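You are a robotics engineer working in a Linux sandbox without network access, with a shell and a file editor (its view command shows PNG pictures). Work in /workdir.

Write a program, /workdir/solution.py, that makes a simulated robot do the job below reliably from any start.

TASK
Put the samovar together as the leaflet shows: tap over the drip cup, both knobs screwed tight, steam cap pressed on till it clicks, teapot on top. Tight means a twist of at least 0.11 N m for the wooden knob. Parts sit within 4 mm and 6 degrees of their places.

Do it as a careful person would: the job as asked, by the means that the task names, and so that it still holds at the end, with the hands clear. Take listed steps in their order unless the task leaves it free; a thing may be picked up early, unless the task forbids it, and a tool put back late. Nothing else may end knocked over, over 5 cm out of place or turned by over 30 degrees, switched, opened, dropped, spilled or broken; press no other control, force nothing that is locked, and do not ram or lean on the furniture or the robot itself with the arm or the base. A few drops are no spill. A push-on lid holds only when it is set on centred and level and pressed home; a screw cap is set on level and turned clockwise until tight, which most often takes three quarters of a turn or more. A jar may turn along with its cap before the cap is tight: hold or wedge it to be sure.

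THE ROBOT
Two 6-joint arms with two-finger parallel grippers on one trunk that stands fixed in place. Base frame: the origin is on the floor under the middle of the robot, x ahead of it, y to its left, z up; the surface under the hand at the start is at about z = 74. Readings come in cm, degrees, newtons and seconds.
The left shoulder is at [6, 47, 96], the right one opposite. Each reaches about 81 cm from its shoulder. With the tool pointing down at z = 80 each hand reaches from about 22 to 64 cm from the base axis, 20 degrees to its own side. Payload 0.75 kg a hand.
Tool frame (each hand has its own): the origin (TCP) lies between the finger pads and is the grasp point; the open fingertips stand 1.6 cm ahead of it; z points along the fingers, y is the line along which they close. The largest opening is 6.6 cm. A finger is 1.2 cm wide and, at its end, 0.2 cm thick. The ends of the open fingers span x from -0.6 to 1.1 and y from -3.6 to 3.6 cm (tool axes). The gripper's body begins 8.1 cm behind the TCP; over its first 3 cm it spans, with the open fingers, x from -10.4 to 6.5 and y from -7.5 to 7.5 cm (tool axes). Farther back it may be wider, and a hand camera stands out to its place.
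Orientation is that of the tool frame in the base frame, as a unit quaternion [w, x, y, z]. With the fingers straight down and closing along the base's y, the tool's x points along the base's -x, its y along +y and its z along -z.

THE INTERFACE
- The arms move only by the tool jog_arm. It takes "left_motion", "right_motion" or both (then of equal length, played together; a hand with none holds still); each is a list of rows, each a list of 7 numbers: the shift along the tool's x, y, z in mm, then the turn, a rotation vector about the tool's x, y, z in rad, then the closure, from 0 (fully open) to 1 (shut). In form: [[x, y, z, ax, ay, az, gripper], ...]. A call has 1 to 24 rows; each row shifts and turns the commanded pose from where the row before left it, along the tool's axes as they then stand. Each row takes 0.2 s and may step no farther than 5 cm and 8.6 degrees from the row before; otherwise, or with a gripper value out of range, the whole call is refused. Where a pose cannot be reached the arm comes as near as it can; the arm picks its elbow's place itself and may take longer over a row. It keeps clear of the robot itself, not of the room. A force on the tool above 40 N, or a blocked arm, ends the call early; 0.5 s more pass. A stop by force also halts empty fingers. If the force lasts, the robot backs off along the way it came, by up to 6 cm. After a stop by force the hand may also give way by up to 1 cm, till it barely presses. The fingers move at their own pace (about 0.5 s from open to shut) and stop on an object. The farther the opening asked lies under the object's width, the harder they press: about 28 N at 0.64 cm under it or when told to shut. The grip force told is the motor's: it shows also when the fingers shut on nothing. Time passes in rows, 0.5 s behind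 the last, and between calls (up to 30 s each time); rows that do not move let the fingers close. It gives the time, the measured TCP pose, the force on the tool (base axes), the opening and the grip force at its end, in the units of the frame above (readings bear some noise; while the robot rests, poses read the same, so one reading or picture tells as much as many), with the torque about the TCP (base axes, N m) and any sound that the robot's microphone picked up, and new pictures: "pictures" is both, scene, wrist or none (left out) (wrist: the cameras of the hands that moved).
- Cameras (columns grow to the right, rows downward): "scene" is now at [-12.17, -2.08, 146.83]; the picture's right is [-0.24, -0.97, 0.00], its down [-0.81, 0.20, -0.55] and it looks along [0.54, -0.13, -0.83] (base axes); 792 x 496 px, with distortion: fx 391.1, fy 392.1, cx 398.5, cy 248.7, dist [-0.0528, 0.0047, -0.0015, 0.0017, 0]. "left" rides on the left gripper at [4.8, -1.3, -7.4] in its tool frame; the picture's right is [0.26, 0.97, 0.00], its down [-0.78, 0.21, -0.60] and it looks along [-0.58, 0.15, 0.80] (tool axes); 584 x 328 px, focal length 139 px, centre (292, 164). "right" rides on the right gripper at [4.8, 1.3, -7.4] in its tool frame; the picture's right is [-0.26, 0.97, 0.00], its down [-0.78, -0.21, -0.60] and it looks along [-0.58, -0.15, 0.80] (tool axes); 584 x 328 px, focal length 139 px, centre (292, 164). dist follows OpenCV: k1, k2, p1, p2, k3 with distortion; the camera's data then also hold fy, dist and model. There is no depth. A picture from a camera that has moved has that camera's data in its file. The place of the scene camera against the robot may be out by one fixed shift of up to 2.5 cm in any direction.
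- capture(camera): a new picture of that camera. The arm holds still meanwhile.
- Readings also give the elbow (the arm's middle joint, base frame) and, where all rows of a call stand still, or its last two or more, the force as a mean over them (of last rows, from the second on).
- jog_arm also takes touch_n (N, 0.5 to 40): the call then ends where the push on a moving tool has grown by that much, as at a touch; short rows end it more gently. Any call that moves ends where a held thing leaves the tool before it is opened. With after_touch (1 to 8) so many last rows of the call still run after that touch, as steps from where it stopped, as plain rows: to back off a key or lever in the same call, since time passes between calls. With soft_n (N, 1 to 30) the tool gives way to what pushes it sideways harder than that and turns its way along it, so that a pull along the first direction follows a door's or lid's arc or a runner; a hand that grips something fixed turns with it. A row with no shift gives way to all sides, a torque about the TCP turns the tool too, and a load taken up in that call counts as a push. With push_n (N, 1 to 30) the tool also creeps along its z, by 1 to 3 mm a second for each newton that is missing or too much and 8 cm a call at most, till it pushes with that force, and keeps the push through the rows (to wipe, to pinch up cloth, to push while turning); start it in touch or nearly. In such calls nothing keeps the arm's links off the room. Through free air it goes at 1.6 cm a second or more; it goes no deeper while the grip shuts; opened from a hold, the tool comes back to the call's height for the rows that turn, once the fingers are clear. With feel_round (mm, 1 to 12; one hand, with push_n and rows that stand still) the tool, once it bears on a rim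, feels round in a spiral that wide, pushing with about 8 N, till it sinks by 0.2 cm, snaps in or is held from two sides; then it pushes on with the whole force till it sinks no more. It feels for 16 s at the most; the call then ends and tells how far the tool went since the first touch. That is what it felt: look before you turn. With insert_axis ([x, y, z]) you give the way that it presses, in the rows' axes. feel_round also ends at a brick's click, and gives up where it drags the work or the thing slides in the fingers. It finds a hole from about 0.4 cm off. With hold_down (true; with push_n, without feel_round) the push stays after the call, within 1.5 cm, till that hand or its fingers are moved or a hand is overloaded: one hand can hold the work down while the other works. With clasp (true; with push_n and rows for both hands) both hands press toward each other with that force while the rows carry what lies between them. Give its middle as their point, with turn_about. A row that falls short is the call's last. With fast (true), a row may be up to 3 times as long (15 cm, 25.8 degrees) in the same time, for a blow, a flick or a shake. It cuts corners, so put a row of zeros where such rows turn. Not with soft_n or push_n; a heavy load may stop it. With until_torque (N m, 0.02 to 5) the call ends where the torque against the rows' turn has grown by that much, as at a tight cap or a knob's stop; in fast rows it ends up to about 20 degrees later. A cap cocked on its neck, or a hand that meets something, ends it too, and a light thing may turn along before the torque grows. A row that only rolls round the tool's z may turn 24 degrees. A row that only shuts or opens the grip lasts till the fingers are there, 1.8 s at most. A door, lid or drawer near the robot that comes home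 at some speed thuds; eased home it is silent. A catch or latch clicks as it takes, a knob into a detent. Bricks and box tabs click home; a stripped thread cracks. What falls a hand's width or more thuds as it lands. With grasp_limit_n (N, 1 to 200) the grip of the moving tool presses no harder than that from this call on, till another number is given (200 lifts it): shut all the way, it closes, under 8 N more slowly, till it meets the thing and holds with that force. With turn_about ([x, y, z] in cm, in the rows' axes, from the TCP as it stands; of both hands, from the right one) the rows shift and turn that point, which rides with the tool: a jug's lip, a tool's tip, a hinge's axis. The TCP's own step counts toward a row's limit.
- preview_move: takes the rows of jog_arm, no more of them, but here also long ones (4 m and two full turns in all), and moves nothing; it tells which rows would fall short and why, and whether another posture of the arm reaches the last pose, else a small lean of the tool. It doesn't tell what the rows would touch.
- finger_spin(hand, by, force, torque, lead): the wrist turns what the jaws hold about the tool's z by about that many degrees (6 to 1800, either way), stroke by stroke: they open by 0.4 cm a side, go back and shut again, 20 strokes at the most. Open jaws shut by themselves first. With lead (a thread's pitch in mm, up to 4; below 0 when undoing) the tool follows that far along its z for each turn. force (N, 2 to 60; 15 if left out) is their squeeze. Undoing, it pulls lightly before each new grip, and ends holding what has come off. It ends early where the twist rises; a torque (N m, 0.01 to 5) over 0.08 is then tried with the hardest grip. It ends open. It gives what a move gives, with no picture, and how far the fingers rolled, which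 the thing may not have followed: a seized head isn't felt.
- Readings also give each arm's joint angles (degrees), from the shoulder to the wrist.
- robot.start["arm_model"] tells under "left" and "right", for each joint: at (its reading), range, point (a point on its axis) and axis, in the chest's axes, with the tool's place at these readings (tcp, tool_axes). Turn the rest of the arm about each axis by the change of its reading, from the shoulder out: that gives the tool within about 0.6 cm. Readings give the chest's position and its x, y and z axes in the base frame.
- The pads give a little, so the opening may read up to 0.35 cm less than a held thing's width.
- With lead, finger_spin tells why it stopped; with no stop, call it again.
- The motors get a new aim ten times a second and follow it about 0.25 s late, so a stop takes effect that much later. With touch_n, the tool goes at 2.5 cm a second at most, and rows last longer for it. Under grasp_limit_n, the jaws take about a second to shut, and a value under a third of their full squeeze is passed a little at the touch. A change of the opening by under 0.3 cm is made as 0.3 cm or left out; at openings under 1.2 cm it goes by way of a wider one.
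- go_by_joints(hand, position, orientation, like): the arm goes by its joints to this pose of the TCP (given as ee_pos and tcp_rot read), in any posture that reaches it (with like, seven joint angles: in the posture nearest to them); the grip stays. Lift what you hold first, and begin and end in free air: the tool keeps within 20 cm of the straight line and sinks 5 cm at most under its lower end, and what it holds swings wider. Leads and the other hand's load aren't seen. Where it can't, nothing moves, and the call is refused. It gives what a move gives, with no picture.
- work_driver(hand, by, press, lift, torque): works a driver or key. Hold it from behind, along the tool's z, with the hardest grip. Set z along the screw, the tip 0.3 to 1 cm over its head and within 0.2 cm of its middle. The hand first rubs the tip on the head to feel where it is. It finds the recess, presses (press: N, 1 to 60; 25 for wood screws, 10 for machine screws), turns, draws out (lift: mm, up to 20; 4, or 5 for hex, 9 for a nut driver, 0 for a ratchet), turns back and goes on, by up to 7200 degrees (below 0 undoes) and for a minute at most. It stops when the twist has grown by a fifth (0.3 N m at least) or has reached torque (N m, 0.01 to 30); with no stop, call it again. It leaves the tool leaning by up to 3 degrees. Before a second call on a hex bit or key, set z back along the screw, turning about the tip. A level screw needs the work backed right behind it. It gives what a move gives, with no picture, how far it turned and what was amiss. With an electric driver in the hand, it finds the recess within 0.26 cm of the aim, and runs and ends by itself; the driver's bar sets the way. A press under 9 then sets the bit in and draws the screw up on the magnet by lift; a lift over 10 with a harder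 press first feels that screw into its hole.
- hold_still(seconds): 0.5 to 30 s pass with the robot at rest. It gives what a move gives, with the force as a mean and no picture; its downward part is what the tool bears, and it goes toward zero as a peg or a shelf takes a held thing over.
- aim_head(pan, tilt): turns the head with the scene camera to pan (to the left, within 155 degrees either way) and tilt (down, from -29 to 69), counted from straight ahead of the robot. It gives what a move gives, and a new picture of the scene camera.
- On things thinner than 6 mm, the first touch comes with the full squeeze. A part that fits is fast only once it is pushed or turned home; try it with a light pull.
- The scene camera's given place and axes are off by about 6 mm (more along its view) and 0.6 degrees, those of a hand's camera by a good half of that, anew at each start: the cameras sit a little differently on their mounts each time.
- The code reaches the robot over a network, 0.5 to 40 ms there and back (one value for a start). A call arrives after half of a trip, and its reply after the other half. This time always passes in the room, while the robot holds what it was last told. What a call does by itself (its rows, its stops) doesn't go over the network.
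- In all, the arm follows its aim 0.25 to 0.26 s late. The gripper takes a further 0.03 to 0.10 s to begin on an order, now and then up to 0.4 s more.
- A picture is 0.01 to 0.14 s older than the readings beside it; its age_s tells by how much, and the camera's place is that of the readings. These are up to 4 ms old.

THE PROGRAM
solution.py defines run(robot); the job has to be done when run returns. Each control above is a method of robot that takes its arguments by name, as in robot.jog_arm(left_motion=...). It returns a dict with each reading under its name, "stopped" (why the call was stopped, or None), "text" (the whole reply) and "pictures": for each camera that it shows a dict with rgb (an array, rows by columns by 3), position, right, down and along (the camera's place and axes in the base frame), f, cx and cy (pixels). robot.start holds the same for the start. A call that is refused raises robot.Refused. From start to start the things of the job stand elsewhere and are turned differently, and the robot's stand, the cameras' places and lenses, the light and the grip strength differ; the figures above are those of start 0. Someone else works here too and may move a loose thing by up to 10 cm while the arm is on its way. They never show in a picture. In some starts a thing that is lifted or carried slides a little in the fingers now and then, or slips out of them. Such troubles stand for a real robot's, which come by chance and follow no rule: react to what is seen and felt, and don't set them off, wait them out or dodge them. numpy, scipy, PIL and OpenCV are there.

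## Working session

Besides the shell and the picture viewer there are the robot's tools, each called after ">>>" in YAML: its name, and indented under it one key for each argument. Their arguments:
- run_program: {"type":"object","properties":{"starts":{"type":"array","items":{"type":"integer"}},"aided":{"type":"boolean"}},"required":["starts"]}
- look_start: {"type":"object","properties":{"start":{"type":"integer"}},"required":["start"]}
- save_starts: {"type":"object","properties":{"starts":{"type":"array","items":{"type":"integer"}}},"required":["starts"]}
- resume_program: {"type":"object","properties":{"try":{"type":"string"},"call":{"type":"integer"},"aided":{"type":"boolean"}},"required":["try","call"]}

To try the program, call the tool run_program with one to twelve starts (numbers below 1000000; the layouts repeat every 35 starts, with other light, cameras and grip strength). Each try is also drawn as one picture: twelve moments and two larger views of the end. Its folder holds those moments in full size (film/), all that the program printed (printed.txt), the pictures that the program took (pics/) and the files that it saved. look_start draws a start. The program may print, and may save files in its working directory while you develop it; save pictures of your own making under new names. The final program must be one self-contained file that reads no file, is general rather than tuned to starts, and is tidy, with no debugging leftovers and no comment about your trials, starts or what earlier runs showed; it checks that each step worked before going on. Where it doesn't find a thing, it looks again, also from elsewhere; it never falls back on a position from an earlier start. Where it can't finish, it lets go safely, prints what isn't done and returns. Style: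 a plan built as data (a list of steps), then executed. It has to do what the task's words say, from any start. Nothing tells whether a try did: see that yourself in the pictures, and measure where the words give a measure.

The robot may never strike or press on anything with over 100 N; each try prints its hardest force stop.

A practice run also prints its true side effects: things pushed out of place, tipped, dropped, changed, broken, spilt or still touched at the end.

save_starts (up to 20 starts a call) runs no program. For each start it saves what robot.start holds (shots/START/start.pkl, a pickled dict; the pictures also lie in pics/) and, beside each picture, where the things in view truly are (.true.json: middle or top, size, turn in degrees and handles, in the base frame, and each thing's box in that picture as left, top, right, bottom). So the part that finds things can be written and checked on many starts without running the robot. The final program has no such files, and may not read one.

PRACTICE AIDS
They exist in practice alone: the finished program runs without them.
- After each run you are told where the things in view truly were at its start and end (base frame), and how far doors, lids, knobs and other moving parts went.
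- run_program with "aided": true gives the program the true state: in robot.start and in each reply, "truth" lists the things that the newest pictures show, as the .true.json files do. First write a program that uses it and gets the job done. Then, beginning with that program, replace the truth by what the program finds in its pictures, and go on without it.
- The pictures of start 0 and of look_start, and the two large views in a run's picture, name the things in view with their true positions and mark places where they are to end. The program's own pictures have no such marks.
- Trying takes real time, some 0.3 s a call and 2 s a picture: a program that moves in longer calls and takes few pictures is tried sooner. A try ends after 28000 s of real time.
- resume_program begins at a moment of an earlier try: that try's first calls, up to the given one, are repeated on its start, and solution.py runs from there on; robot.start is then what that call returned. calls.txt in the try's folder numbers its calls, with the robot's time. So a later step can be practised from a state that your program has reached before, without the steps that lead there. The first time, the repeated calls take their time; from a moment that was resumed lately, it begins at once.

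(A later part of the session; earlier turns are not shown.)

```bash
cd /workdir/dev; n=$(grep -m1 "STEP teapot t" /workdir/runs/062_start295/say.txt | awk -F'[][]' '{print $2}'); awk -F'[][]' -v n=$n '$2>=n-4' /workdir/runs/062_start295/say.txt | grep -E "spot (teapot  |crown)|LEG|TROUBLE|STOP|SOUND|aside|misfit|placed|settled|  down|opened|STEP" | cut -c1-180 | tail -48
```

```text
[984]   down [ 0.12  0.04  0.02 -0.71  0.07 -0.47]
[986]   opened [ 0.02 -0.04  0.28 -0.24 -0.44 -0.2 ]
[988]     spot crown       ok  d18 sh0.63 n81/79 sur0.5 [ 0.03 -0.05 -0.2 ] [ 0.6  0.9 -0. ] true-fit [-0.38 -0.01  0.15] yaw 72 tilt 0
[988]   placed crown [ 0.14 -0.04 -0.09 -0.2   0.89 -0.48] TRUE z [95.2, 99.7] c [28.3, 2.3, 97.4] tilt 0 yaw -161.0 belief-err [ 0.36 -0.02 -0.06]
[988]   misfit crown [-0.06 -0.13 -0.1   0.91 -0.15 29.37] TRUE z [95.2, 99.7] c [28.3, 2.3, 97.4] tilt 0 yaw -161.0 belief-err [ 0.36 -0.02 -0.06]
[988]   aside 0.12441637807179341
[988] STEP teapot t 1540.1
[988] LEG teapot right cost 0.8 True [ 38. -45.  74.] -> [29.  2. 98.] yaw 96 lean 1 tilt 20
[990]     spot crown       ok  d22 sh0.61 n99/99 sur1.1 [-0.   -0.06 -0.15] [-0.6  0.4 -0. ] true-fit [-0.33  0.09  0.13] yaw 103 tilt 0
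[994]     spot teapot      ok  d20 sh0.74 n180/181 sur1.1 [-0.02 -0.04  0.12] [ 0.2  0.4 -0.3] true-fit [-0.64 -0.17 -0.18] yaw -0 tilt 0
[996]     spot teapot      ok  d18 sh0.69 n157/158 sur0.2 [-0.02  0.02  0.01] [ 0.2  0.1 -0.1] true-fit [-0.63 -0.23 -0.07] yaw -0 tilt 0
[1004]     spot teapot      ok  d16 sh0.73 n144/143 sur0.0 [ 0.04  0.01 -0.  ] [ 0.3  0.1 -0.2] true-fit [-0.62 -0.19  0.02] yaw 0 tilt 0
[1007]     spot teapot      ok  d16 sh0.73 n143/144 sur0.1 [ 0.   -0.    0.01] [-0.1 -0.1 -0.2] true-fit [-0.27  0.16 -0.04] yaw -0 tilt 0
[1009]     spot teapot      ok  d16 sh0.72 n144/144 sur0.0 [-0.01 -0.    0.  ] [-0.1 -0.  -0. ] true-fit [-0.3   0.14  0.  ] yaw -0 tilt 0
[1010]   settled [ 0.03 -0.03  1.68  0.53 -0.33 -0.03] TRUE z [100.0, 108.1] c [28.4, 2.4, 104.0] tilt 1 yaw 96.0 belief-err [ 0.3  -0.13 -0.02]
[1017]     spot teapot      ok  d16 sh0.71 n143/144 sur0.0 [-0.  0.  0.] [-0.  -0.1 -0. ] true-fit [-0.21  0.19 -0.01] yaw -0 tilt 1
[1025]   settled [-0.06 -0.01  0.18 -0.57 -0.01 -0.08] TRUE z [98.5, 106.5] c [28.4, 2.5, 102.5] tilt 1 yaw 96.0 belief-err [ 0.21 -0.21 -0.02]
[1025]   down [-0.06 -0.01  0.18 -0.57 -0.01 -0.08]
[1027]   opened [-0.06 -0.08  0.01 -0.2  -0.46  0.26]
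[1029]     spot teapot      ok  d20 sh0.69 n174/171 sur0.1 [-0.01 -0.03 -0.05] [0.7 0.1 0.1] true-fit [-0.2   0.14 -0.13] yaw -0 tilt 0
[1029]   placed teapot [-0.07 -0.03  0.12  0.06  0.09  0.06] TRUE z [98.4, 106.3] c [28.4, 2.4, 102.3] tilt 0 yaw 96.0 belief-err [ 0.2  -0.13  0.13]
[1032]     spot teapot      ok  d62 sh0.78 n204/205 sur1.9 [-0.13  0.07  0.09] [ 0.1 -0.6  0.2] true-fit [-0.07  0.06 -0.22] yaw -0 tilt 0
[1032]   misfit teapot [ 0.03  0.07  0.06 -0.2  -0.07  0.15] TRUE z [98.4, 106.3] c [28.4, 2.4, 102.3] tilt 0 yaw 96.0 belief-err [ 0.19 -0.08  0.06]
[1032]   aside 0.05718202172248428
[1032] STEP teapot lid t 1601.4
[1032] LEG teapot lid right cost 1.4 True [ 40. -57.  74.] -> [ 29.   2. 106.] yaw -69 lean 1 tilt 30
[1046]     spot teapot      ok  d23 sh0.76 n68/71 sur0.2 [0.07 0.02 0.07] [ 0.1 -0.3  0.2] true-fit [-0.28  0.06 -0.09] yaw -0 tilt 0
[1048]     spot teapot      ok  d21 sh0.74 n74/75 sur0.3 [0.07 0.05 0.02] [ 0.1 -0.2  0. ] true-fit [-0.32  0.02 -0.04] yaw -0 tilt 0
[1050]   settled [-0.01 -0.11  1.17  0.68 -0.3  -0.26] TRUE z [106.6, 110.0] c [28.3, 2.6, 108.3] tilt 1 yaw 103.0 belief-err [ 0.43 -0.38  0.18]
[1056]   down [ 0.1   0.15  0.16 -0.08  0.39 -0.6 ]
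[1058]   opened [ 0.05  0.25  0.02  0.89  0.34 -0.3 ]
[1060]     spot teapot      ok  d24 sh0.59 n108/97 sur3.6 [0.1  0.31 0.22] [ 0.5 -0.3  0.7] true-fit [-0.36  0.14 -0.23] yaw -0 tilt 0
[1060]   placed teapot lid [ 0.03  0.03  0.01 -0.02  0.07 -0.79] TRUE z [105.6, 108.9] c [28.4, 2.9, 107.2] tilt 0 yaw 105.0 belief-err [ 0.41 -0.49  0.1 ]
[1060]   misfit teapot lid [   0.03   -0.03    0.01    0.      0.1  -164.93] TRUE z [105.6, 108.9] c [28.4, 2.9, 107.2] tilt 0 yaw 105.0 belief-err [ 0.41 -0.49  0.1 ]
[1060]   aside 0.024915964430314283
[1063]     spot teapot      ok  d62 sh0.67 n132/132 sur9.0 [-0.04  0.23 -0.  ] [-0.8 -0.2  0.1] true-fit [-0.27  0.17  0.01] yaw 0 tilt 0
[1063]   misfit teapot [ 0.17 -0.05 -0.02 -0.12  0.21 -0.14] TRUE z [98.4, 106.3] c [28.4, 2.8, 102.3] tilt 0 yaw 97.0 belief-err [ 0.3  -0.33 -0.03]
[1063]   aside 0.17323775640915134
```

```bash
cd /workdir/dev; cat /tmp/bash_jobs.1000/935acbddd5ec/rc; tail -n 30 /tmp/bash_jobs.1000/935acbddd5ec/stdout; cat p3.sh; wc -l src/*
```

```text
knobL~[45. 54.] apotL~[48.  8.] slide-urn urnL[45. 22.]  keyL[56. 28.] apotL~[55. 45.] rownR~[ 37. -16.] rlidR~[54. -1.] rlidL[45. 22.] knobL[42. 27.] knobL[49. 17.]  capL[50. 25.] rownL[45. 22.] apotL[45. 22.] tlidL[45. 22.]
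export OMP_NUM_THREADS=1 OPENBLAS_NUM_THREADS=1; cd /workdir/dev; (python3 paper3.py $(seq $1 2 $2) > /tmp/p0 2>/tmp/e0 & python3 paper3.py $(seq $(($1+1)) 2 $2) > /tmp/p1 2>/tmp/e1; wait); cat /tmp/p0 /tmp/p1 | sort -n > /tmp/paper_$1.txt; grep -c OK /tmp/paper_$1.txt; grep -E "FAIL|missing|: " /tmp/paper_$1.txt | cut -c1-330; tail -n 4 /tmp/e0 /tmp/e1
    18 src/00_head.py
    94 src/10_geometry.py
    69 src/20_kinematics.py
    74 src/30_marks.py
   188 src/40_vision.py
   134 src/50_parts.py
    38 src/55_hand.py
   137 src/60_belief.py
   128 src/65_room.py
   172 src/70_arm.py
    83 src/75_grips.py
   154 src/77_finder.py
    22 src/78_plan.py
   219 src/80_rig.py
   118 src/82_survey.py
   326 src/85_planner.py
   144 src/88_approach.py
   338 src/90_hands.py
   176 src/95_job.py
  2632 totalcat: /tmp/bash_jobs.1000/935acbddd5ec/rc: No such file or directory
```

```bash
cd /workdir/dev; cat src/95_job.py
```

```text
# ---------------------------------------------------------------- the job

TRIES = 10
ELBOW_ROOM = Shape(20, [], [(0, 0, 13, 0, 20)])
BETWEEN_HANDS = (48, 0)


class Builder(Worker):
    """Carries out the steps of the plan."""

    def unblock(self, name, plan, keep_clear, depth):
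        """Move aside a part that leaves plan no room for this one, where it is or where it changes hands. False: there is none."""
        for place in (self.belief.pose(name)[:2, 3], BETWEEN_HANDS):
            room = ELBOW_ROOM, shift(place, TABLE)
            other = self.blocker(name, plan, room) if depth < 2 else None
            if other:
                self.stage(other, keep_clear + [room], depth + 1)
                return True
        return False

    def stage(self, name, keep_clear, depth=0, insist=True):
        """Move a part till it can be taken straight to its seat when its turn comes; returns that last leg."""
        def plan(without=()):
            return self.next_leg(name, without, keep_clear)

        for _ in range(6):
            if PARTS[name].shape is CAP and name in self.handled and not self.belief.parents[name]:
                self.inspect(name)
            leg = plan()
            if leg.final or np.isinf(leg.cost) and not insist:
                return leg
            if np.isfinite(leg.cost):
                self.carry(name, leg)
            elif not np.allclose(self.lifting_place(name), self.belief.pose(name)):
                self.slide(name, self.lifting_place(name), keep_clear, depth)
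            elif not self.unblock(name, plan, keep_clear, depth):
                break
        raise Trouble(f'no way leads the {name} to its seat')

    def stage_all(self, name, path, keep_clear):
        """Clear a part's path, and make sure that it will put no other part out of reach."""
        for other in self.loose():
            pose = self.belief.pose(other)
            if other not in (name, 'foot'):
                in_the_way = gaps_to(name, path, [(PARTS[other].shape, pose)]).min() < 1.2
                self.stage(other, keep_clear, insist=in_the_way or name != 'foot')

    def slide(self, name, goal, keep_clear=(), depth=0):
        def plan(without=()):
            return self.slide_leg(name, goal, without)

        path = slid(self.belief.pose(name), goal, np.linspace(0, 1, 16))
        keep_clear = list(keep_clear) + [(PARTS[name].shape, pose) for pose in path]
        if depth == 0:
            self.stage_all(name, path, keep_clear)
        for _ in range(4):
            leg = plan()
            if np.isfinite(leg.cost):
                say('SLIDE', name, leg.hand, f'cost {leg.cost:.1f}', leg.final, self.belief.pose(name)[:3, 3], f'yaw {heading(self.belief.pose(name)[:3, 0]):.0f} ->', leg.goal[:3, 3], f'yaw {heading(leg.goal[:3, 0]):.0f} tilt {180 - lean(leg.goal @ leg.grip):.0f}')  #dev
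                return self.drag(name, leg)
            if not self.unblock(name, plan, keep_clear, depth):
                break
        raise Trouble(f'no room to take hold of the {name}')

    def set_up(self, name):
        """Slide the foot till it stands where both hands can build on it."""
        for count in range(7):
            if not self.choose_site(5 + 1.5 * count):
                return self.done.append(name)
            self.slide(name, self.site)
        raise Trouble(f'the {name} does not follow')

    def bring(self, name):
        if name in self.twins and PARTS[name].turns == ONE_WAY:
            self.overlook()
        if name == 'urn':
            self.stage_all(name, self.seat(name)[None], [(URN, self.seat(name))])
        on_its_stud = STEPS[name].finish == 'screw' and self.belief.parents[name] == STEPS[name].onto
        (self.screw_on if on_its_stud else self.carry)(name, self.stage(name, []))

    def seated(self, name, strictness):
        """Whether a part is down on its seat, however it is turned."""
        step = STEPS[name]
        if self.belief.parents[name] != step.onto or step.finish in ('screw', 'press'):
            return name in self.fastened
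        unsure = PARTS[name].turns == ONE_WAY and self.belief.turn_doubt(name, step.onto) > 1.3
        say('  yaw doubt', name, self.belief.turn_doubt(name, step.onto))  #dev
        if step.finish == 'centre' or unsure:
            self.overlook()
        offset = inv(self.seat(name)) @ self.belief.pose(name)
        say('  misfit', name, between(np.eye(4), offset) * [1, 1, 1, 57, 57, 57], true_gap(self, name))  #dev
        if (offset[2, 3] > .45 or lean(offset) > 4.5 or norm(offset[:2, 3]) > 1.2) and not self.belief.riders(name):
            return False
        self.rest_on_seat(name)
        aside = norm((self.belief.pose(name) - self.seat(name))[:2, 3])
        say('  aside', aside)  #dev
        return step.finish != 'centre' or aside < .4 * max(strictness, .6) or bool(self.belief.riders(name))

    def turned(self, name):
        """A part's turn against the samovar, whose heading lies between those of its foot and its urn."""
        part, urn = (turn_from(self.belief.pose('foot'), self.belief.pose(each)) for each in (name, 'urn'))
        return part - .67 * urn * ('urn' in self.done)

    def askew(self, name):
        """By how many degrees a seated part is turned from how it ought to be."""
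        turns = PARTS[name].turns
        return 0 if turns == ANY_TURN else min(wrap(self.turned(name) - np.array(turns)), key=abs)

    def put(self, name):
        """Bring a part to its seat, and set it right there, to within a share of what the task allows. False: it was so."""
        self.done = [other for other in self.done if other != name]
        for count, strictness in enumerate((.5, .5, .65, .8, 1)):
            if not self.seated(name, strictness):
                self.bring(name)
            elif abs(self.askew(name)) > 6 * strictness or name in self.shaken:
                self.slide(name, self.belief.pose(name) @ turn(Z, -self.askew(name)), depth=2)
            else:
                if PARTS[name].turns == ANY_TURN:
                    self.belief.offsets[name] = self.belief.offsets[name] @ turn(Z, -self.turned(name))
                self.done.append(name)
                return count > 0
        raise Trouble(f'the {name} does not sit well')

    def do(self, step):
        if self.missing():
            self.survey()
        if self.foot_astray():
            self.done.remove('foot')
        if 'foot' not in self.done:
            self.set_up('foot')
        if step.onto:
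            self.put(step.part)
        for _ in range(4):
            if not any([self.put(name) for name in step.disturbs]):
                return
        raise Trouble('setting one part right keeps turning another')

    def attempt(self, step):
        """Carry out a step, mending what goes wrong on the way. False: it can't be done."""
        for tries in range(TRIES):
            try:
                if tries:
                    self.recover()
                if tries % 3 == 2:
                    self.overlook()
                checkpoint(self, step)  #dev
                self.do(step)
                return True
            except (Trouble, LinAlgError) as trouble:
                say('TROUBLE', trouble)  #dev
                print(f'{step.part}: {trouble}')
        return False

    def withdraw(self):
        """End with both hands empty and parked; what can't be put aside is lowered till it touches, and let go."""
        for tries in range(TRIES):
            try:
                if self.held and tries > 2:
                    (name, leg), self.held = self.held, None
                    self.arms[leg.hand].dip(self.belief.pose(name)[2, 3] - TABLE)
                self.recover()
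                for hand in HANDS:
                    self.park(hand)
                return
            except Trouble as trouble:
                print(f'withdrawing: {trouble}')


def run(robot):
    builder = Builder(robot)
    for step in PLAN:
        if not builder.attempt(step):
            break
    builder.withdraw()
    undone = builder.loose()
    print('Not done: ' + ', '.join(undone) if undone else 'The samovar is put together.')
```

```bash
cd /workdir/dev; cat src/88_approach.py; cat src/78_plan.py
```

```text
# ---------------------------------------------------------------- approach

POKES = np.array([(0, 0)] * 2 + [turn(Z, angle)[:2, 0] * .27 for angle in (0, 180, 60, 240, 120, 300)]
                 + [turn(Z, angle)[:2, 0] * .48 for angle in range(30, 390, 60)])
THREAD, PITCH = .6, .1  # cm that a knob goes down while it is screwed on, and in one turn
TIPPING = 1.7  # N on the tap that begin to tip the urn
UNSEEN = .28  # the share of its marks under which the urn is taken to be tipped
SUNK = .11  # cm by which a knob on its stud lies lower than on the stud's tip


class Approach:
    """A held part on its way down into a seat that is depth deep, at a place in the frame of what it goes onto."""

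    def __init__(self, rig, hand, name, onto, place, depth):
        self.rig, self.belief, self.arm = rig, rig.belief, rig.arms[hand]
        self.name, self.onto, self.place, self.depth = name, onto, place, depth
        self.gives_way = bool(onto) and STEPS[name].finish == 'drop'
        self.run_up = 1.2 if self.gives_way else .5

    @property
    def goal(self):
        return self.belief.pose(self.onto) @ self.place

    @property
    def height(self):
        return self.belief.pose(self.name)[2, 3] - self.goal[2, 3]

    def tool(self, height, aside=(0, 0)):
        """The tool's pose that has the part so high over its goal."""
        return shift(aside, height) @ self.goal @ inv(self.belief.offsets[self.name])

    def settle(self, tool, across, up):
        self.arm.settle(tool, self.belief.offsets[self.name][:3, 3], across, up)
        say('  settled', between(self.goal, self.belief.pose(self.name)) * [1, 1, 1, 57, 57, 57], true_gap(self.rig, self.name))  #dev

    def watch(self, creep):
        """Look, and insist that a place on the table is still free, or else that part and foot are where they are believed."""
        shows = self.rig.watch(self.arm.hand, self.name, creep)
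        if not self.onto:
            if gaps_to(self.name, self.goal[None], self.rig.things([self.name]))[0] < .5:
                raise Trouble(f'the place for the {self.name} is taken')
        elif not shows:
            raise Trouble(f'the {self.name} does not hang as it was taken')
        elif self.rig.foot_astray():
            raise Trouble('the foot has moved')

    def hover(self):
        self.arm.glide(self.tool(self.depth + self.run_up + .5))
        self.watch(.03)

    def aim(self, aside=(0, 0), across=.07):
        """Come to where a dip leads to the seat's mouth, or so far aside from it."""
        start = self.arm.before_dip(self.tool(self.depth - .12, aside), self.run_up + .12)
        self.arm.glide(start)
        self.settle(start, across, .2)

    def poke(self, aside, deep=.5):
        """Let the part down till it is so deep inside the seat, or on its rim. False: it pushed a seat that gives way."""
        self.aim(aside)
        free = self.arm.dip(self.height - self.depth + deep, TIPPING if self.gives_way else 6.)
        say('  poke', aside, free, between(self.goal, self.belief.pose(self.name)) * [1, 1, 1, 57, 57, 57], true_gap(self.rig, self.name))  #dev
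        return free or not self.gives_way

    def find_mouth(self):
        """Poke round about, short of the seat's bottom, till the part sinks past the rim; returns how far aside that was."""
        deep, steady = min(.5, self.depth - .24), True
        for count, aside in enumerate(POKES):
            if count % 3 == 0 or not steady:
                self.hover()
            steady = self.poke(aside, deep)
            say(f'  sunk {self.depth - self.height:.2f}')  #dev
            if not steady:
                self.belief.loosen(self.onto, spread(.08, .02, .2, 2))
            elif self.depth - self.height > .66 * deep:
                return aside
        raise Trouble(f'the {self.name} does not go in')

    def upset(self):
        """Whether the seat has gone down under the part, so that what bears it no longer shows where it stood."""
        share = self.rig.spot(self.rig.picture(self.arm.hand), self.onto, PARTS[self.onto].shape)
        say('  upset?', share, true_gap(self.rig, self.onto))  #dev
        return share is not None and share < UNSEEN

    def insert(self):
        """Lower the part till it is nearly home; a ledge on the way is taken as a second mouth."""
        for _ in range(3):
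            aside = self.find_mouth()
            for _ in range(int(2.5 * self.depth)):
                if self.height > .85:
                    self.arm.glide(self.tool(max(self.height - .7, .7 if self.gives_way else .5), aside), free=False)
            if self.gives_way and self.upset():
                self.arm.glide(self.tool(self.depth + self.run_up, aside), pace=.15, free=False)
                self.belief.loosen(self.onto, spread(.15, .02, .2, 6))
                self.belief.loosen(self.name, self.rig.play(self.name, .3, 3))
            elif self.height < 1:
                return
            else:
                self.depth = self.height
        raise Trouble(f'the {self.name} sticks')

    def set_down(self, height, centred):
        """Bring the part to so high over its goal; where its seat will not centre it, the arm has to."""
        if self.depth:
            self.insert()
        else:
            self.hover()
            self.aim(across=.3)
        if self.onto and PARTS[self.name].shape.radius > SMALL:
            self.watch(.03)
            if lean(inv(self.goal) @ self.belief.pose(self.name)) > 6 or self.height > 1.2:
                raise Trouble(f'the {self.name} has caught on its seat')
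        if centred:
            self.settle(self.tool(height), .07, .1)
        else:
            self.arm.dip(self.height - height, resistance=3)

    def hooked(self):
        """Whether the lid comes along when the knob is lifted a little; if so, both are set down again."""
        lid, down = self.belief.pose(self.onto), self.arm.tool
        self.arm.glide(raised(down, .9), free=False)
        picture = self.rig.picture(self.arm.hand)
        lifted = refine(picture, LID, raised(lid, .2), lid, spread(.2, .4, 3, 2), self.rig.things([self.onto]))[0]
        say('  hooked?', ((lifted - lid) @ self.place)[2, 3], self.arm.tool[2, 3] - down[2, 3], true_gap(self.rig, self.onto))  #dev
        if ((lifted - lid) @ self.place)[2, 3] < .35:
            return False
        self.arm.glide(raised(down, -.1), free=False)
        return True

    def catch_thread(self):
        """Set a knob on its stud. It is on if it sinks deeper than it did beside the hole, or if it holds the lid."""
        self.hover()
        sideways, outward = unit(self.arm.tool[:2, 1]), self.goal[:2, 3] - self.belief.pose(self.onto)[:2, 3]
        self.poke(np.copysign(.6, sideways @ outward) * sideways)
        self.belief.gauge(self.name, self.onto, self.belief.pose(self.name)[:3, 3], Z, self.depth - self.height, .02)
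        on_tip = self.arm.joints
        for aside in POKES:
            if self.hooked():
                return
            self.hover()
            self.poke(aside)
            say(f'  sunk {self.belief.tool(self.arm.hand, on_tip)[0][2, 3] - self.arm.tool[2, 3]:.2f}')  #dev
            if self.belief.tool(self.arm.hand, on_tip)[0][2, 3] - self.arm.tool[2, 3] > SUNK:
                return
        raise Trouble(f'the {self.name} does not find its stud')
# ---------------------------------------------------------------- the plan
# Each step: a part, what it goes onto, its seat there, how deep it sinks from the first touch
# to the seat, how it is left there, and the parts that this may shift, which are checked again afterwards.

Step = namedtuple('Step', 'part onto seat depth finish disturbs', defaults=[()])
BODY = ('urn', 'ring lid')

PLAN = [
    Step('foot', None, (0, 0, 0), 0., 'slide'),
    Step('ash pan', 'foot', (0, 0, 2.2), 4., 'rest'),
    Step('grate', 'foot', (0, 0, 4.4), 1.8, 'rest'),
    Step('urn', 'foot', (0, 0, 5.4), .8, 'rest'),
    Step('tap key', 'urn', (*SOCKET, 4.15), 2.35, 'drop'),
    Step('ring lid', 'urn', (0, 0, 12.4), 5., 'rest', BODY),
    Step('first knob', 'ring lid', (*STUDS[0], 1.), .8, 'screw', BODY),
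    Step('second knob', 'ring lid', (*STUDS[1], 1.), .8, 'screw', BODY),
    Step('steam cap', 'ring lid', (*NIPPLE, 1.), .85, 'press', (*BODY, 'tap key')),
    Step('crown', 'ring lid', (0, 0, 3.4), 2., 'rest'),
    Step('teapot', 'crown', (0, 0, 3.19), 1.3, 'centre'),
    Step('teapot lid', 'teapot', (0, 0, 7.3), .6, 'rest', ('teapot',)),
]
STEPS = {step.part: step for step in PLAN}
```

```bash
cd /workdir/dev; cat src/90_hands.py
```

```text
# ---------------------------------------------------------------- handling

ON_TABLE, HELD_BY = spread(50, .03, .2, 500), spread(.2, 50, 500, 500)
RELEASE_HEIGHTS = {'drop': .75, 'rest': .25, 'centre': .25, 'stand': -.15}  # cm over the seat
STROKE = 170.  # degrees that the wrist rolls either way
FREE_TURN, MOST_TURN = 1950, 2900  # degrees
RISING, TIGHT = .04, .155  # N m beyond the wrist's friction
LEAN_PER_TWIST = 1.8  # cm for a N m
SCREW_PUSH = .25  # cm by which the hand aims under the knob while it turns it
HARDEST_PRESS = 32.  # N
LEAN_PER_PUSH = .025  # cm for a N
UNPRESSED = .3  # cm that a cap stands over its seat before it snaps on
FREE_TO_SPIN = {'tap key'}  # what may turn unseen in its seat while other parts are handled
SHUT = .12  # cm of opening under which the fingers are empty


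class Worker(Planner):
    """Picks parts up, carries them and sets them down, looking before each touch."""

    def __init__(self, robot):
        super().__init__(robot)
        self.held, self.shaken = None, set()

    def forget(self, name):
        """Give up what is believed of a part, so that it is searched for anew; one that bears others stays under them."""
        if not self.belief.riders(name):
            if self.belief.parents[name] in PARTS:
                self.last_seats[name] = self.belief.offsets[name]
            self.belief.hang(name, None)
            self.known = [other for other in self.known if other != name]

    def rest_on_seat(self, name):
        """Take it as known that a part is down on its seat, however it is turned."""
        step = STEPS[name]
        seat = raised(self.seat(name), THREAD * (step.finish == 'screw'))
        seat = seat @ turn(Z, turn_from(seat, self.belief.pose(name)))
        self.belief.pin(name, step.onto, seat, spread(50 if step.finish == 'centre' else .15, .05, 1, 500))

    def lose(self, name):
        """A part has left the fingers: it lies in its seat if it was just over that, else who knows where."""
        step = STEPS[name]
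        offset = (self.belief.pose(name) - self.seat(name))[:3, 3] if step.onto in self.done else np.full(3, np.inf)
        self.belief.hang(name, step.onto if norm(offset[:2]) < 3 else None)
        if self.belief.parents[name]:
            self.belief.loosen(name, spread(.4 + norm(offset[:2]) / 2, 3, 5, 3))
            self.rest_on_seat(name)
        if norm(offset[:2]) > 1.5 or offset[2] > step.depth + 1:
            self.forget(name)

    def confirm(self, hand, name):
        """Look whether a part that has left the fingers lies where it is believed; in doubt, with the head too.

        One that was toppled may have turned on the way, so it is searched for anew.
        """
        if self.toppled[name]:
            self.forget(name)
            self.survey()
        elif self.look(hand, name) is False and not self.belief.riders(name):
            say('UNCONFIRMED', name)  #dev
            if not self.overlook(name):
                self.forget(name)
                raise Trouble(f'the {name} is not where it was left')

    def check(self, hand, name):
        """Look, and insist that a part on the table is about where it was believed."""
        before = self.belief.pose(name)
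        if not self.look(hand, name) and not self.belief.parents[name]:
            self.forget(name)
            raise Trouble(f'the {name} does not show where it was')
        self.need_all()
        moved = between(before, self.belief.pose(name))
        if norm(moved[:2]) > 2 or norm(moved[3:]) > .2:
            raise Trouble(f'the {name} has moved')

    def inspect(self, name):
        """Look down on a cap from three sides, since in one picture its ways of lying on the table are much alike."""
        part, middle, merits = PARTS[name], shift(Z * CAP.height / 2), 0
        above = shift((self.belief.pose(name) @ middle)[:2, 3], TABLE + 5)
        costs = holding_costs(name, above[None], self.things())[0]
        for rows in np.split(np.arange(len(costs)), 3):
            row = rows[costs[rows].min(1).argmin()]
            hand, grips, tool = holds(name)[costs[row].argmin()]
            if np.isinf(costs[row].min()):
                continue
            self.arms[hand].set_fingers(grips.opening)
            self.go(hand, self.belief.readings_for(hand, above @ turn(Z, part.turns[row]) @ tool))
            picture = self.picture(hand)
            if not self.find(picture, name, above[:2, 3], 8):
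                raise Trouble(f'the {name} does not show where it was')
            poses = [shift(((self.belief.pose(name) - rest) @ middle)[:2, 3], 0) @ rest for rest in part.rests + part.falls]
            poses = [swung(CAP, pose, yaw) for pose in poses for yaw in (ONE_WAY if on_end(pose) else ANY_TURN)]
            merits += np.array([refine(picture, FALLEN_CAP, pose, pose, spread(.5, .6, 1, 4))[2] for pose in poses])
            best = poses[merits.argmax()]
            self.enter(name, best, spread(.5, .03, .2, .1 if on_end(best) else 8))
            self.spot(picture, name, FALLEN_CAP, needed=FAINT)
            say('  inspected', *[(round(lean(poses[k])), round(heading(poses[k][:3, 2])), merits[k].round(2)) for k in np.argsort(-merits)[:5]], true_gap(self, name))  #dev

    def grasp(self, name, leg):
        arm, grips, belief = self.arms[leg.hand], leg.grips, self.belief

        def tool(height=0.):
            return raised(belief.pose(name) @ leg.grip, height)

        self.need_all()
        self.failed.append(tool())
        arm.set_fingers(grips.opening)
        self.go(leg.hand, belief.readings_for(leg.hand, tool(grips.rise + 1)))
        self.check(leg.hand, name)
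        if clearance(*arm_balls(leg.hand, solve(leg.hand, tool()), hand_balls(grips.opening)), self.things([name]), False) < -.5:
            raise Trouble(f'something is in the way to the {name}')
        arm.glide(tool(grips.rise - 2))
        self.check(leg.hand, name)
        arm.settle(tool(grips.rise - 2), PAD, across=.13, up=.3)
        arm.glide(tool(.1))
        arm.settle(tool(), PAD, across=.15, tries=6)
        say('  pick', name, leg.hand, 'miss', between(arm.tool, tool()), arm.joints, true_gap(self, name))  #dev
        self.handled.add(name)
        if norm(between(arm.tool, tool())[:3]) > .8:
            raise Trouble(f'the hand does not get at the {name}')
        arm.bear(0)
        width = arm.set_fingers(0)
        say('  width', width)  #dev
        if not max(grips.width - .6, SHUT) < width < grips.width + 1:
            self.forget(name)
            raise Trouble(f'the fingers missed the {name}')
        self.failed.pop()
        self.last_seats.pop(name, None)
        self.shaken = FREE_TO_SPIN - {name}
        belief.hang(name, leg.hand)
        belief.loosen(name, spread(.15, .1, 1.5, 1.5))

    def drag(self, name, leg):
        """Turn a part on its seat, or slide it on the table, bearing some of its weight."""
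        arm, belief, under = self.arms[leg.hand], self.belief, self.belief.parents[name]
        place = inv(belief.pose(under)) @ leg.goal
        self.grasp(name, leg)
        leg = leg._replace(goal=belief.pose(under) @ place)
        arm.bear(min(leg.grips.load, 2 if under else HEAVY))
        for share in (0, .8, .5):
            behind = (arm.aim - arm.aims_for(arm.joints)) * [1, 0, 0, 1, 0, 1] * share
            step = between(belief.pose(name), leg.goal)
            count = int(max(norm(step[:2]), 15 * abs(step[5])) / .6) + 2
            poses = slid(belief.pose(name), leg.goal, np.arange(1, count + 1) / count) @ inv(belief.offsets[name])
            for piece in np.array_split(poses, count // 12 + 1):
                arm.send(arm.aims_for(np.array([belief.readings_for(leg.hand, pose) for pose in piece])) + behind)
                say('  drag', between(leg.goal, belief.pose(name)) * [1, 1, 1, 57, 57, 57], self.reply[leg.hand + '_width'], self.reply[leg.hand + '_contact_force'])  #dev
        belief.loosen(name, spread(.1, .1, 1, 2) if under else spread(.4, .2, 1, 6))
        if under == 'urn':
            belief.loosen(under, spread(.05, .02, .2, 6))
        self.let_go(name, leg, under)
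        if under:
            self.rest_on_seat(name)
        self.look(leg.hand, name)
        say('  dragged', between(leg.goal, belief.pose(name)) * [1, 1, 1, 57, 57, 57], true_gap(self, name))  #dev

    def lift(self, name, leg):
        arm, belief = self.arms[leg.hand], self.belief
        lifted = raised(arm.tool, 3)
        belief.loads[leg.hand] = leg.grips.load
        arm.bear(leg.grips.load)
        for _ in range(3):
            if arm.tool[2, 3] < lifted[2, 3] - .7:
                arm.glide(lifted)
        self.held = name, leg
        midway = [leg.grip @ shift(PAD)] + [np.eye(4)] * (leg.grips is KEY_BY_FACES)
        for place in midway:
            point = (belief.pose(name) @ place)[:3, 3]
            belief.gauge(name, leg.hand, point, arm.tool[:3, 1], (arm.tool[:3, 3] - point) @ arm.tool[:3, 1], .04)
        if PARTS[name].turns != ANY_TURN:
            squared = belief.turn_doubt(name, leg.hand) < (20 if PARTS[name].shape is KEY else 4.5)
            belief.loosen(name, spin(belief.pose(name), 20 if squared else 8))
            if squared:
                belief.align(name, leg.hand, arm.tool @ inv(leg.grip), .8)
        self.watch(leg.hand, name, 0)
        say('  in hand', between(inv(leg.grip), belief.offsets[name]) * [1, 1, 1, 57, 57, 57], true_gap(self, name))  #dev

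    def fasten(self, name):
        """Take it as known that a part is fixed on its seat."""
        self.held = None
        self.belief.enter(name, shift(STEPS[name].seat), spread(.02, .04, .2, .1), STEPS[name].onto)

    def screw(self, name, leg, free_turn):
        """Turn a knob on its stud: by whole strokes for free_turn degrees, then little by little till it is tight.

        Each new grip is centred on the stud. The twist would turn the lid along, so the hand leans the other way as it grows.
        """
        arm, lid = self.arms[leg.hand], self.belief.pose(STEPS[name].onto)
        self.fasten(name)
        self.belief.loosen(STEPS[name].onto, spread(.1, .02, .2, 20))
        self.belief.loosen('urn', spread(.05, .02, .2, 4))
        arm.bear(0)
        toward = inv(jacobian(chain(leg.hand, arm.joints)))[:5, :3]
        against = unit(np.cross(Z, arm.tool[:3, 3] - lid[:3, 3]))
        stud = np.r_[arm.tool[:2, 3], min(arm.tool[2, 3], (self.seat(name) @ leg.grip)[2, 3] + THREAD - .2)]
        easy, turned, twists, twist = arm.aim[:5], 0, [], 0
        while twist < TIGHT:
            if turned > MOST_TURN:
                self.belief.hang(name, leg.hand)
                self.held = name, leg
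                raise Trouble(f'the {name} does not get tight')
            if arm.aim[5] > STROKE - (60 if twist > RISING else 5):
                arm.send(np.r_[easy, arm.aim[5] - 7 * twist][None])
                place = arm.tool[:3, 3] if twist > RISING else stud - Z * PITCH * turned / 360
                arm.set_fingers(leg.grips.width + 1)
                arm.roll(-STROKE)
                say('  sprang', arm.tool[:3, 3] - place)  #dev
                easy = easy + .7 * toward @ (place - arm.tool[:3, 3])
                arm.settle(shift(place - arm.tool[:3, 3]) @ arm.tool, across=.17, up=.3)
                if arm.set_fingers(0) < leg.grips.width - .6:
                    self.forget(name)
                    raise Trouble(f'the {name} has come off its stud')
            step = min(STROKE - arm.aim[5], 3 if twist > RISING else max(free_turn - turned, 6))
            pushing = easy + toward @ (against * LEAN_PER_TWIST * twist * (twist > RISING) - Z * SCREW_PUSH)
            if step > 6:
                arm.roll(arm.aim[5] + step, pushing, until_torque=2 * TIGHT)
            else:
                arm.roll(arm.aim[5] + step, pushing)
            turned += step
            easy = easy + toward @ against * ((stud - arm.tool[:3, 3]) @ against) * min(step / 60, .4)
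            twists.append(self.reply[leg.hand + '_wrist_torque'][2])
            twist = np.mean(twists[-3:]) - min(np.median(twists), .05)
            if twist > RISING or step > 6: say(f'  TURN {turned:.0f} {twists[-1]} {twist:.3f}', self.reply[leg.hand + '_contact_force'], arm.tool[:3, 3] - self.belief.pose(name)[:3, 3], self.reply[leg.hand + '_width'])  #dev
        self.fastened.append(name)

    def press(self, name, hand):
        """Push a cap down with the tips of the shut fingers, harder and harder, till a snap is heard.

        The push would tip the urn, so the hand leans toward its middle as the push grows.
        """
        arm, snaps = self.arms[hand], self.snaps
        self.look(hand)
        arm.set_fingers(0)
        tip = np.array([.18 - np.clip(3 * arm.tool[2, 0], -.5, .5), 0, 1.6])
        top = self.seat(name)[:3, 3] + Z * (PARTS[name].shape.height + UNPRESSED)
        start = arm.before_dip(shift(top - apply(arm.tool, tip[None])[0]) @ arm.tool, .62)
        arm.glide(start)
        arm.settle(start, tip, .1, .2)
        arm.dip(1.5, resistance=4)
        touching, place, leaning = arm.joints, arm.tool[:3, 3], 0
        inward = unit((self.belief.pose('urn')[:3, 3] - top) * [1, 1, 0])
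        toward = inv(jacobian(chain(hand, touching)))[:, :3] @ inward
        for push in np.arange(8, 1.6 * HARDEST_PRESS, 2):
            if self.snaps == snaps and arm.upthrust < HARDEST_PRESS and apply(arm.tool, tip[None])[0, 2] > top[2] - .8:
                leaning += .5 * (place - arm.tool[:3, 3]) @ inward
                arm.bear(-push, touching + toward * (leaning + LEAN_PER_PUSH * (push - 8)))
                say('  press', arm.upthrust, arm.tool[2, 3], self.reply[hand + '_contact_force'], apply(arm.tool, tip[None])[0] - top)  #dev
        arm.bear(0, touching)
        arm.glide(raised(arm.tool, 3), free=False)
        arm.set_fingers(PARTS[name].grips[0].opening)
        self.belief.loosen('urn', spread(.05, .02, .2, 2))
        if self.snaps == snaps:
            raise Trouble(f'the {name} does not click')

    def let_go(self, name, leg, onto):
        arm, belief = self.arms[leg.hand], self.belief
        self.held = None
        if belief.parents[name] == leg.hand:
            belief.hang(name, onto)
            belief.loosen(name, spread(.2, .15, 2, 1))
        else:
            belief.pin(name, leg.hand, shift((arm.tool @ inv(leg.grip) - belief.pose(name))[:3, 3]) @ belief.pose(name), HELD_BY)
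        if onto is None:
            belief.pin(name, None, leg.goal, ON_TABLE)
        belief.loads[leg.hand] = 0
        arm.bear(0)
        arm.set_fingers(min(self.reply[leg.hand + '_width'] + 1.1, leg.grips.opening))
        say('  opened', between(belief.pose(name) @ leg.grip, arm.tool) * [1, 1, 1, 57, 57, 57])  #dev
        arm.glide(raised(arm.tool, leg.grips.rise), pace=.5, free=False)

    def deliver(self, name, leg):
        """Take the held part to the leg's end, and leave it there."""
        belief, snaps, self.held = self.belief, self.snaps, (name, leg)
        step = STEPS[name] if leg.final else Step(name, None, None, 0., 'stand')
        place, thread = inv(belief.pose(step.onto)) @ leg.goal, THREAD * (step.finish == 'screw')
        approach = Approach(self, leg.hand, name, step.onto, raised(place, thread), step.depth - thread)
        self.go(leg.hand, belief.readings_for(leg.hand, approach.tool(step.depth + 2.5)))
        approach.watch(.1)
        if step.finish == 'screw':
            approach.catch_thread()
            self.screw(name, leg, FREE_TURN)
        elif step.finish == 'press':
            approach.insert()
        else:
            approach.set_down(RELEASE_HEIGHTS[step.finish], step.finish == 'centre')
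        say('  down', between(approach.goal, belief.pose(name)) * [1, 1, 1, 57, 57, 57])  #dev
        felt_home = leg.final and (approach.height < .5 or approach.gives_way) and PARTS[name].shape.radius < SMALL
        self.let_go(name, leg, step.onto)
        if felt_home and name not in self.fastened:
            self.rest_on_seat(name)
        if step.finish == 'press':
            if self.snaps == snaps:
                self.press(name, leg.hand)
            self.fasten(name)
            self.fastened.append(name)
        self.confirm(leg.hand, step.onto if name in self.fastened else name)
        say('  placed', name, between(approach.goal, belief.pose(name)) * [1, 1, 1, 57, 57, 57], true_gap(self, name))  #dev

    def screw_on(self, name, leg):
        """Finish a knob that was left on its stud."""
        self.grasp(name, leg)
        self.screw(name, leg, 0)
        self.let_go(name, leg, STEPS[name].onto)
        self.look(leg.hand, STEPS[name].onto)

    def carry(self, name, leg):
        """Take a part along one leg of its way. A wide one will hide its seat, so that is looked at first."""
        say('LEG', name, leg.hand, f'cost {leg.cost:.1f}', leg.final, self.belief.pose(name)[:3, 3].round(), '->', leg.goal[:3, 3].round(), f'yaw {heading(leg.goal[:3, 0]):.0f} lean {lean(leg.goal):.0f} tilt {180 - lean(leg.goal @ leg.grip):.0f}')  #dev
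        onto = STEPS[name].onto if leg.final else None
        place = inv(self.belief.pose(onto)) @ leg.goal
        if onto and PARTS[name].shape.radius > 6 and not self.belief.parents[name]:
            self.go(leg.hand, self.belief.readings_for(leg.hand, raised(leg.goal @ leg.grip, STEPS[name].depth + 1)))
            self.look(leg.hand)
        if onto and self.foot_astray():
            raise Trouble('the foot has moved')
        self.grasp(name, leg)
        self.lift(name, leg)
        self.deliver(name, leg._replace(goal=self.belief.pose(onto) @ place))

    def recover(self):
        """After trouble: get both hands empty and clear of all things."""
        for hand, arm in self.arms.items():
            name, leg = self.held if self.held and self.held[1].hand == hand else (None, None)
            width, lost = self.reply[hand + '_width'], []
            if name and width < max(leg.grips.width - .6, SHUT):
                name = self.held = None
            if not name:
                lost = [part for part in PARTS if self.belief.parents.get(part) == hand]
                for part in lost:
                    self.lose(part)
                self.belief.loads[hand] = arm.load = 0
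                if width < WIDEST - .3:
                    arm.set_fingers(min(width + 1.5, WIDEST))
            if clearance(*arm_balls(hand, arm.joints, hand_balls(width)), self.things()) < 2 or arm.adrift:
                arm.glide(raised(arm.tool, 6), free=False)
            if name:
                self.deliver(name, self.leg_aside(name, leg))
            for part in set(lost) & set(self.known):
                self.confirm(hand, part)
```

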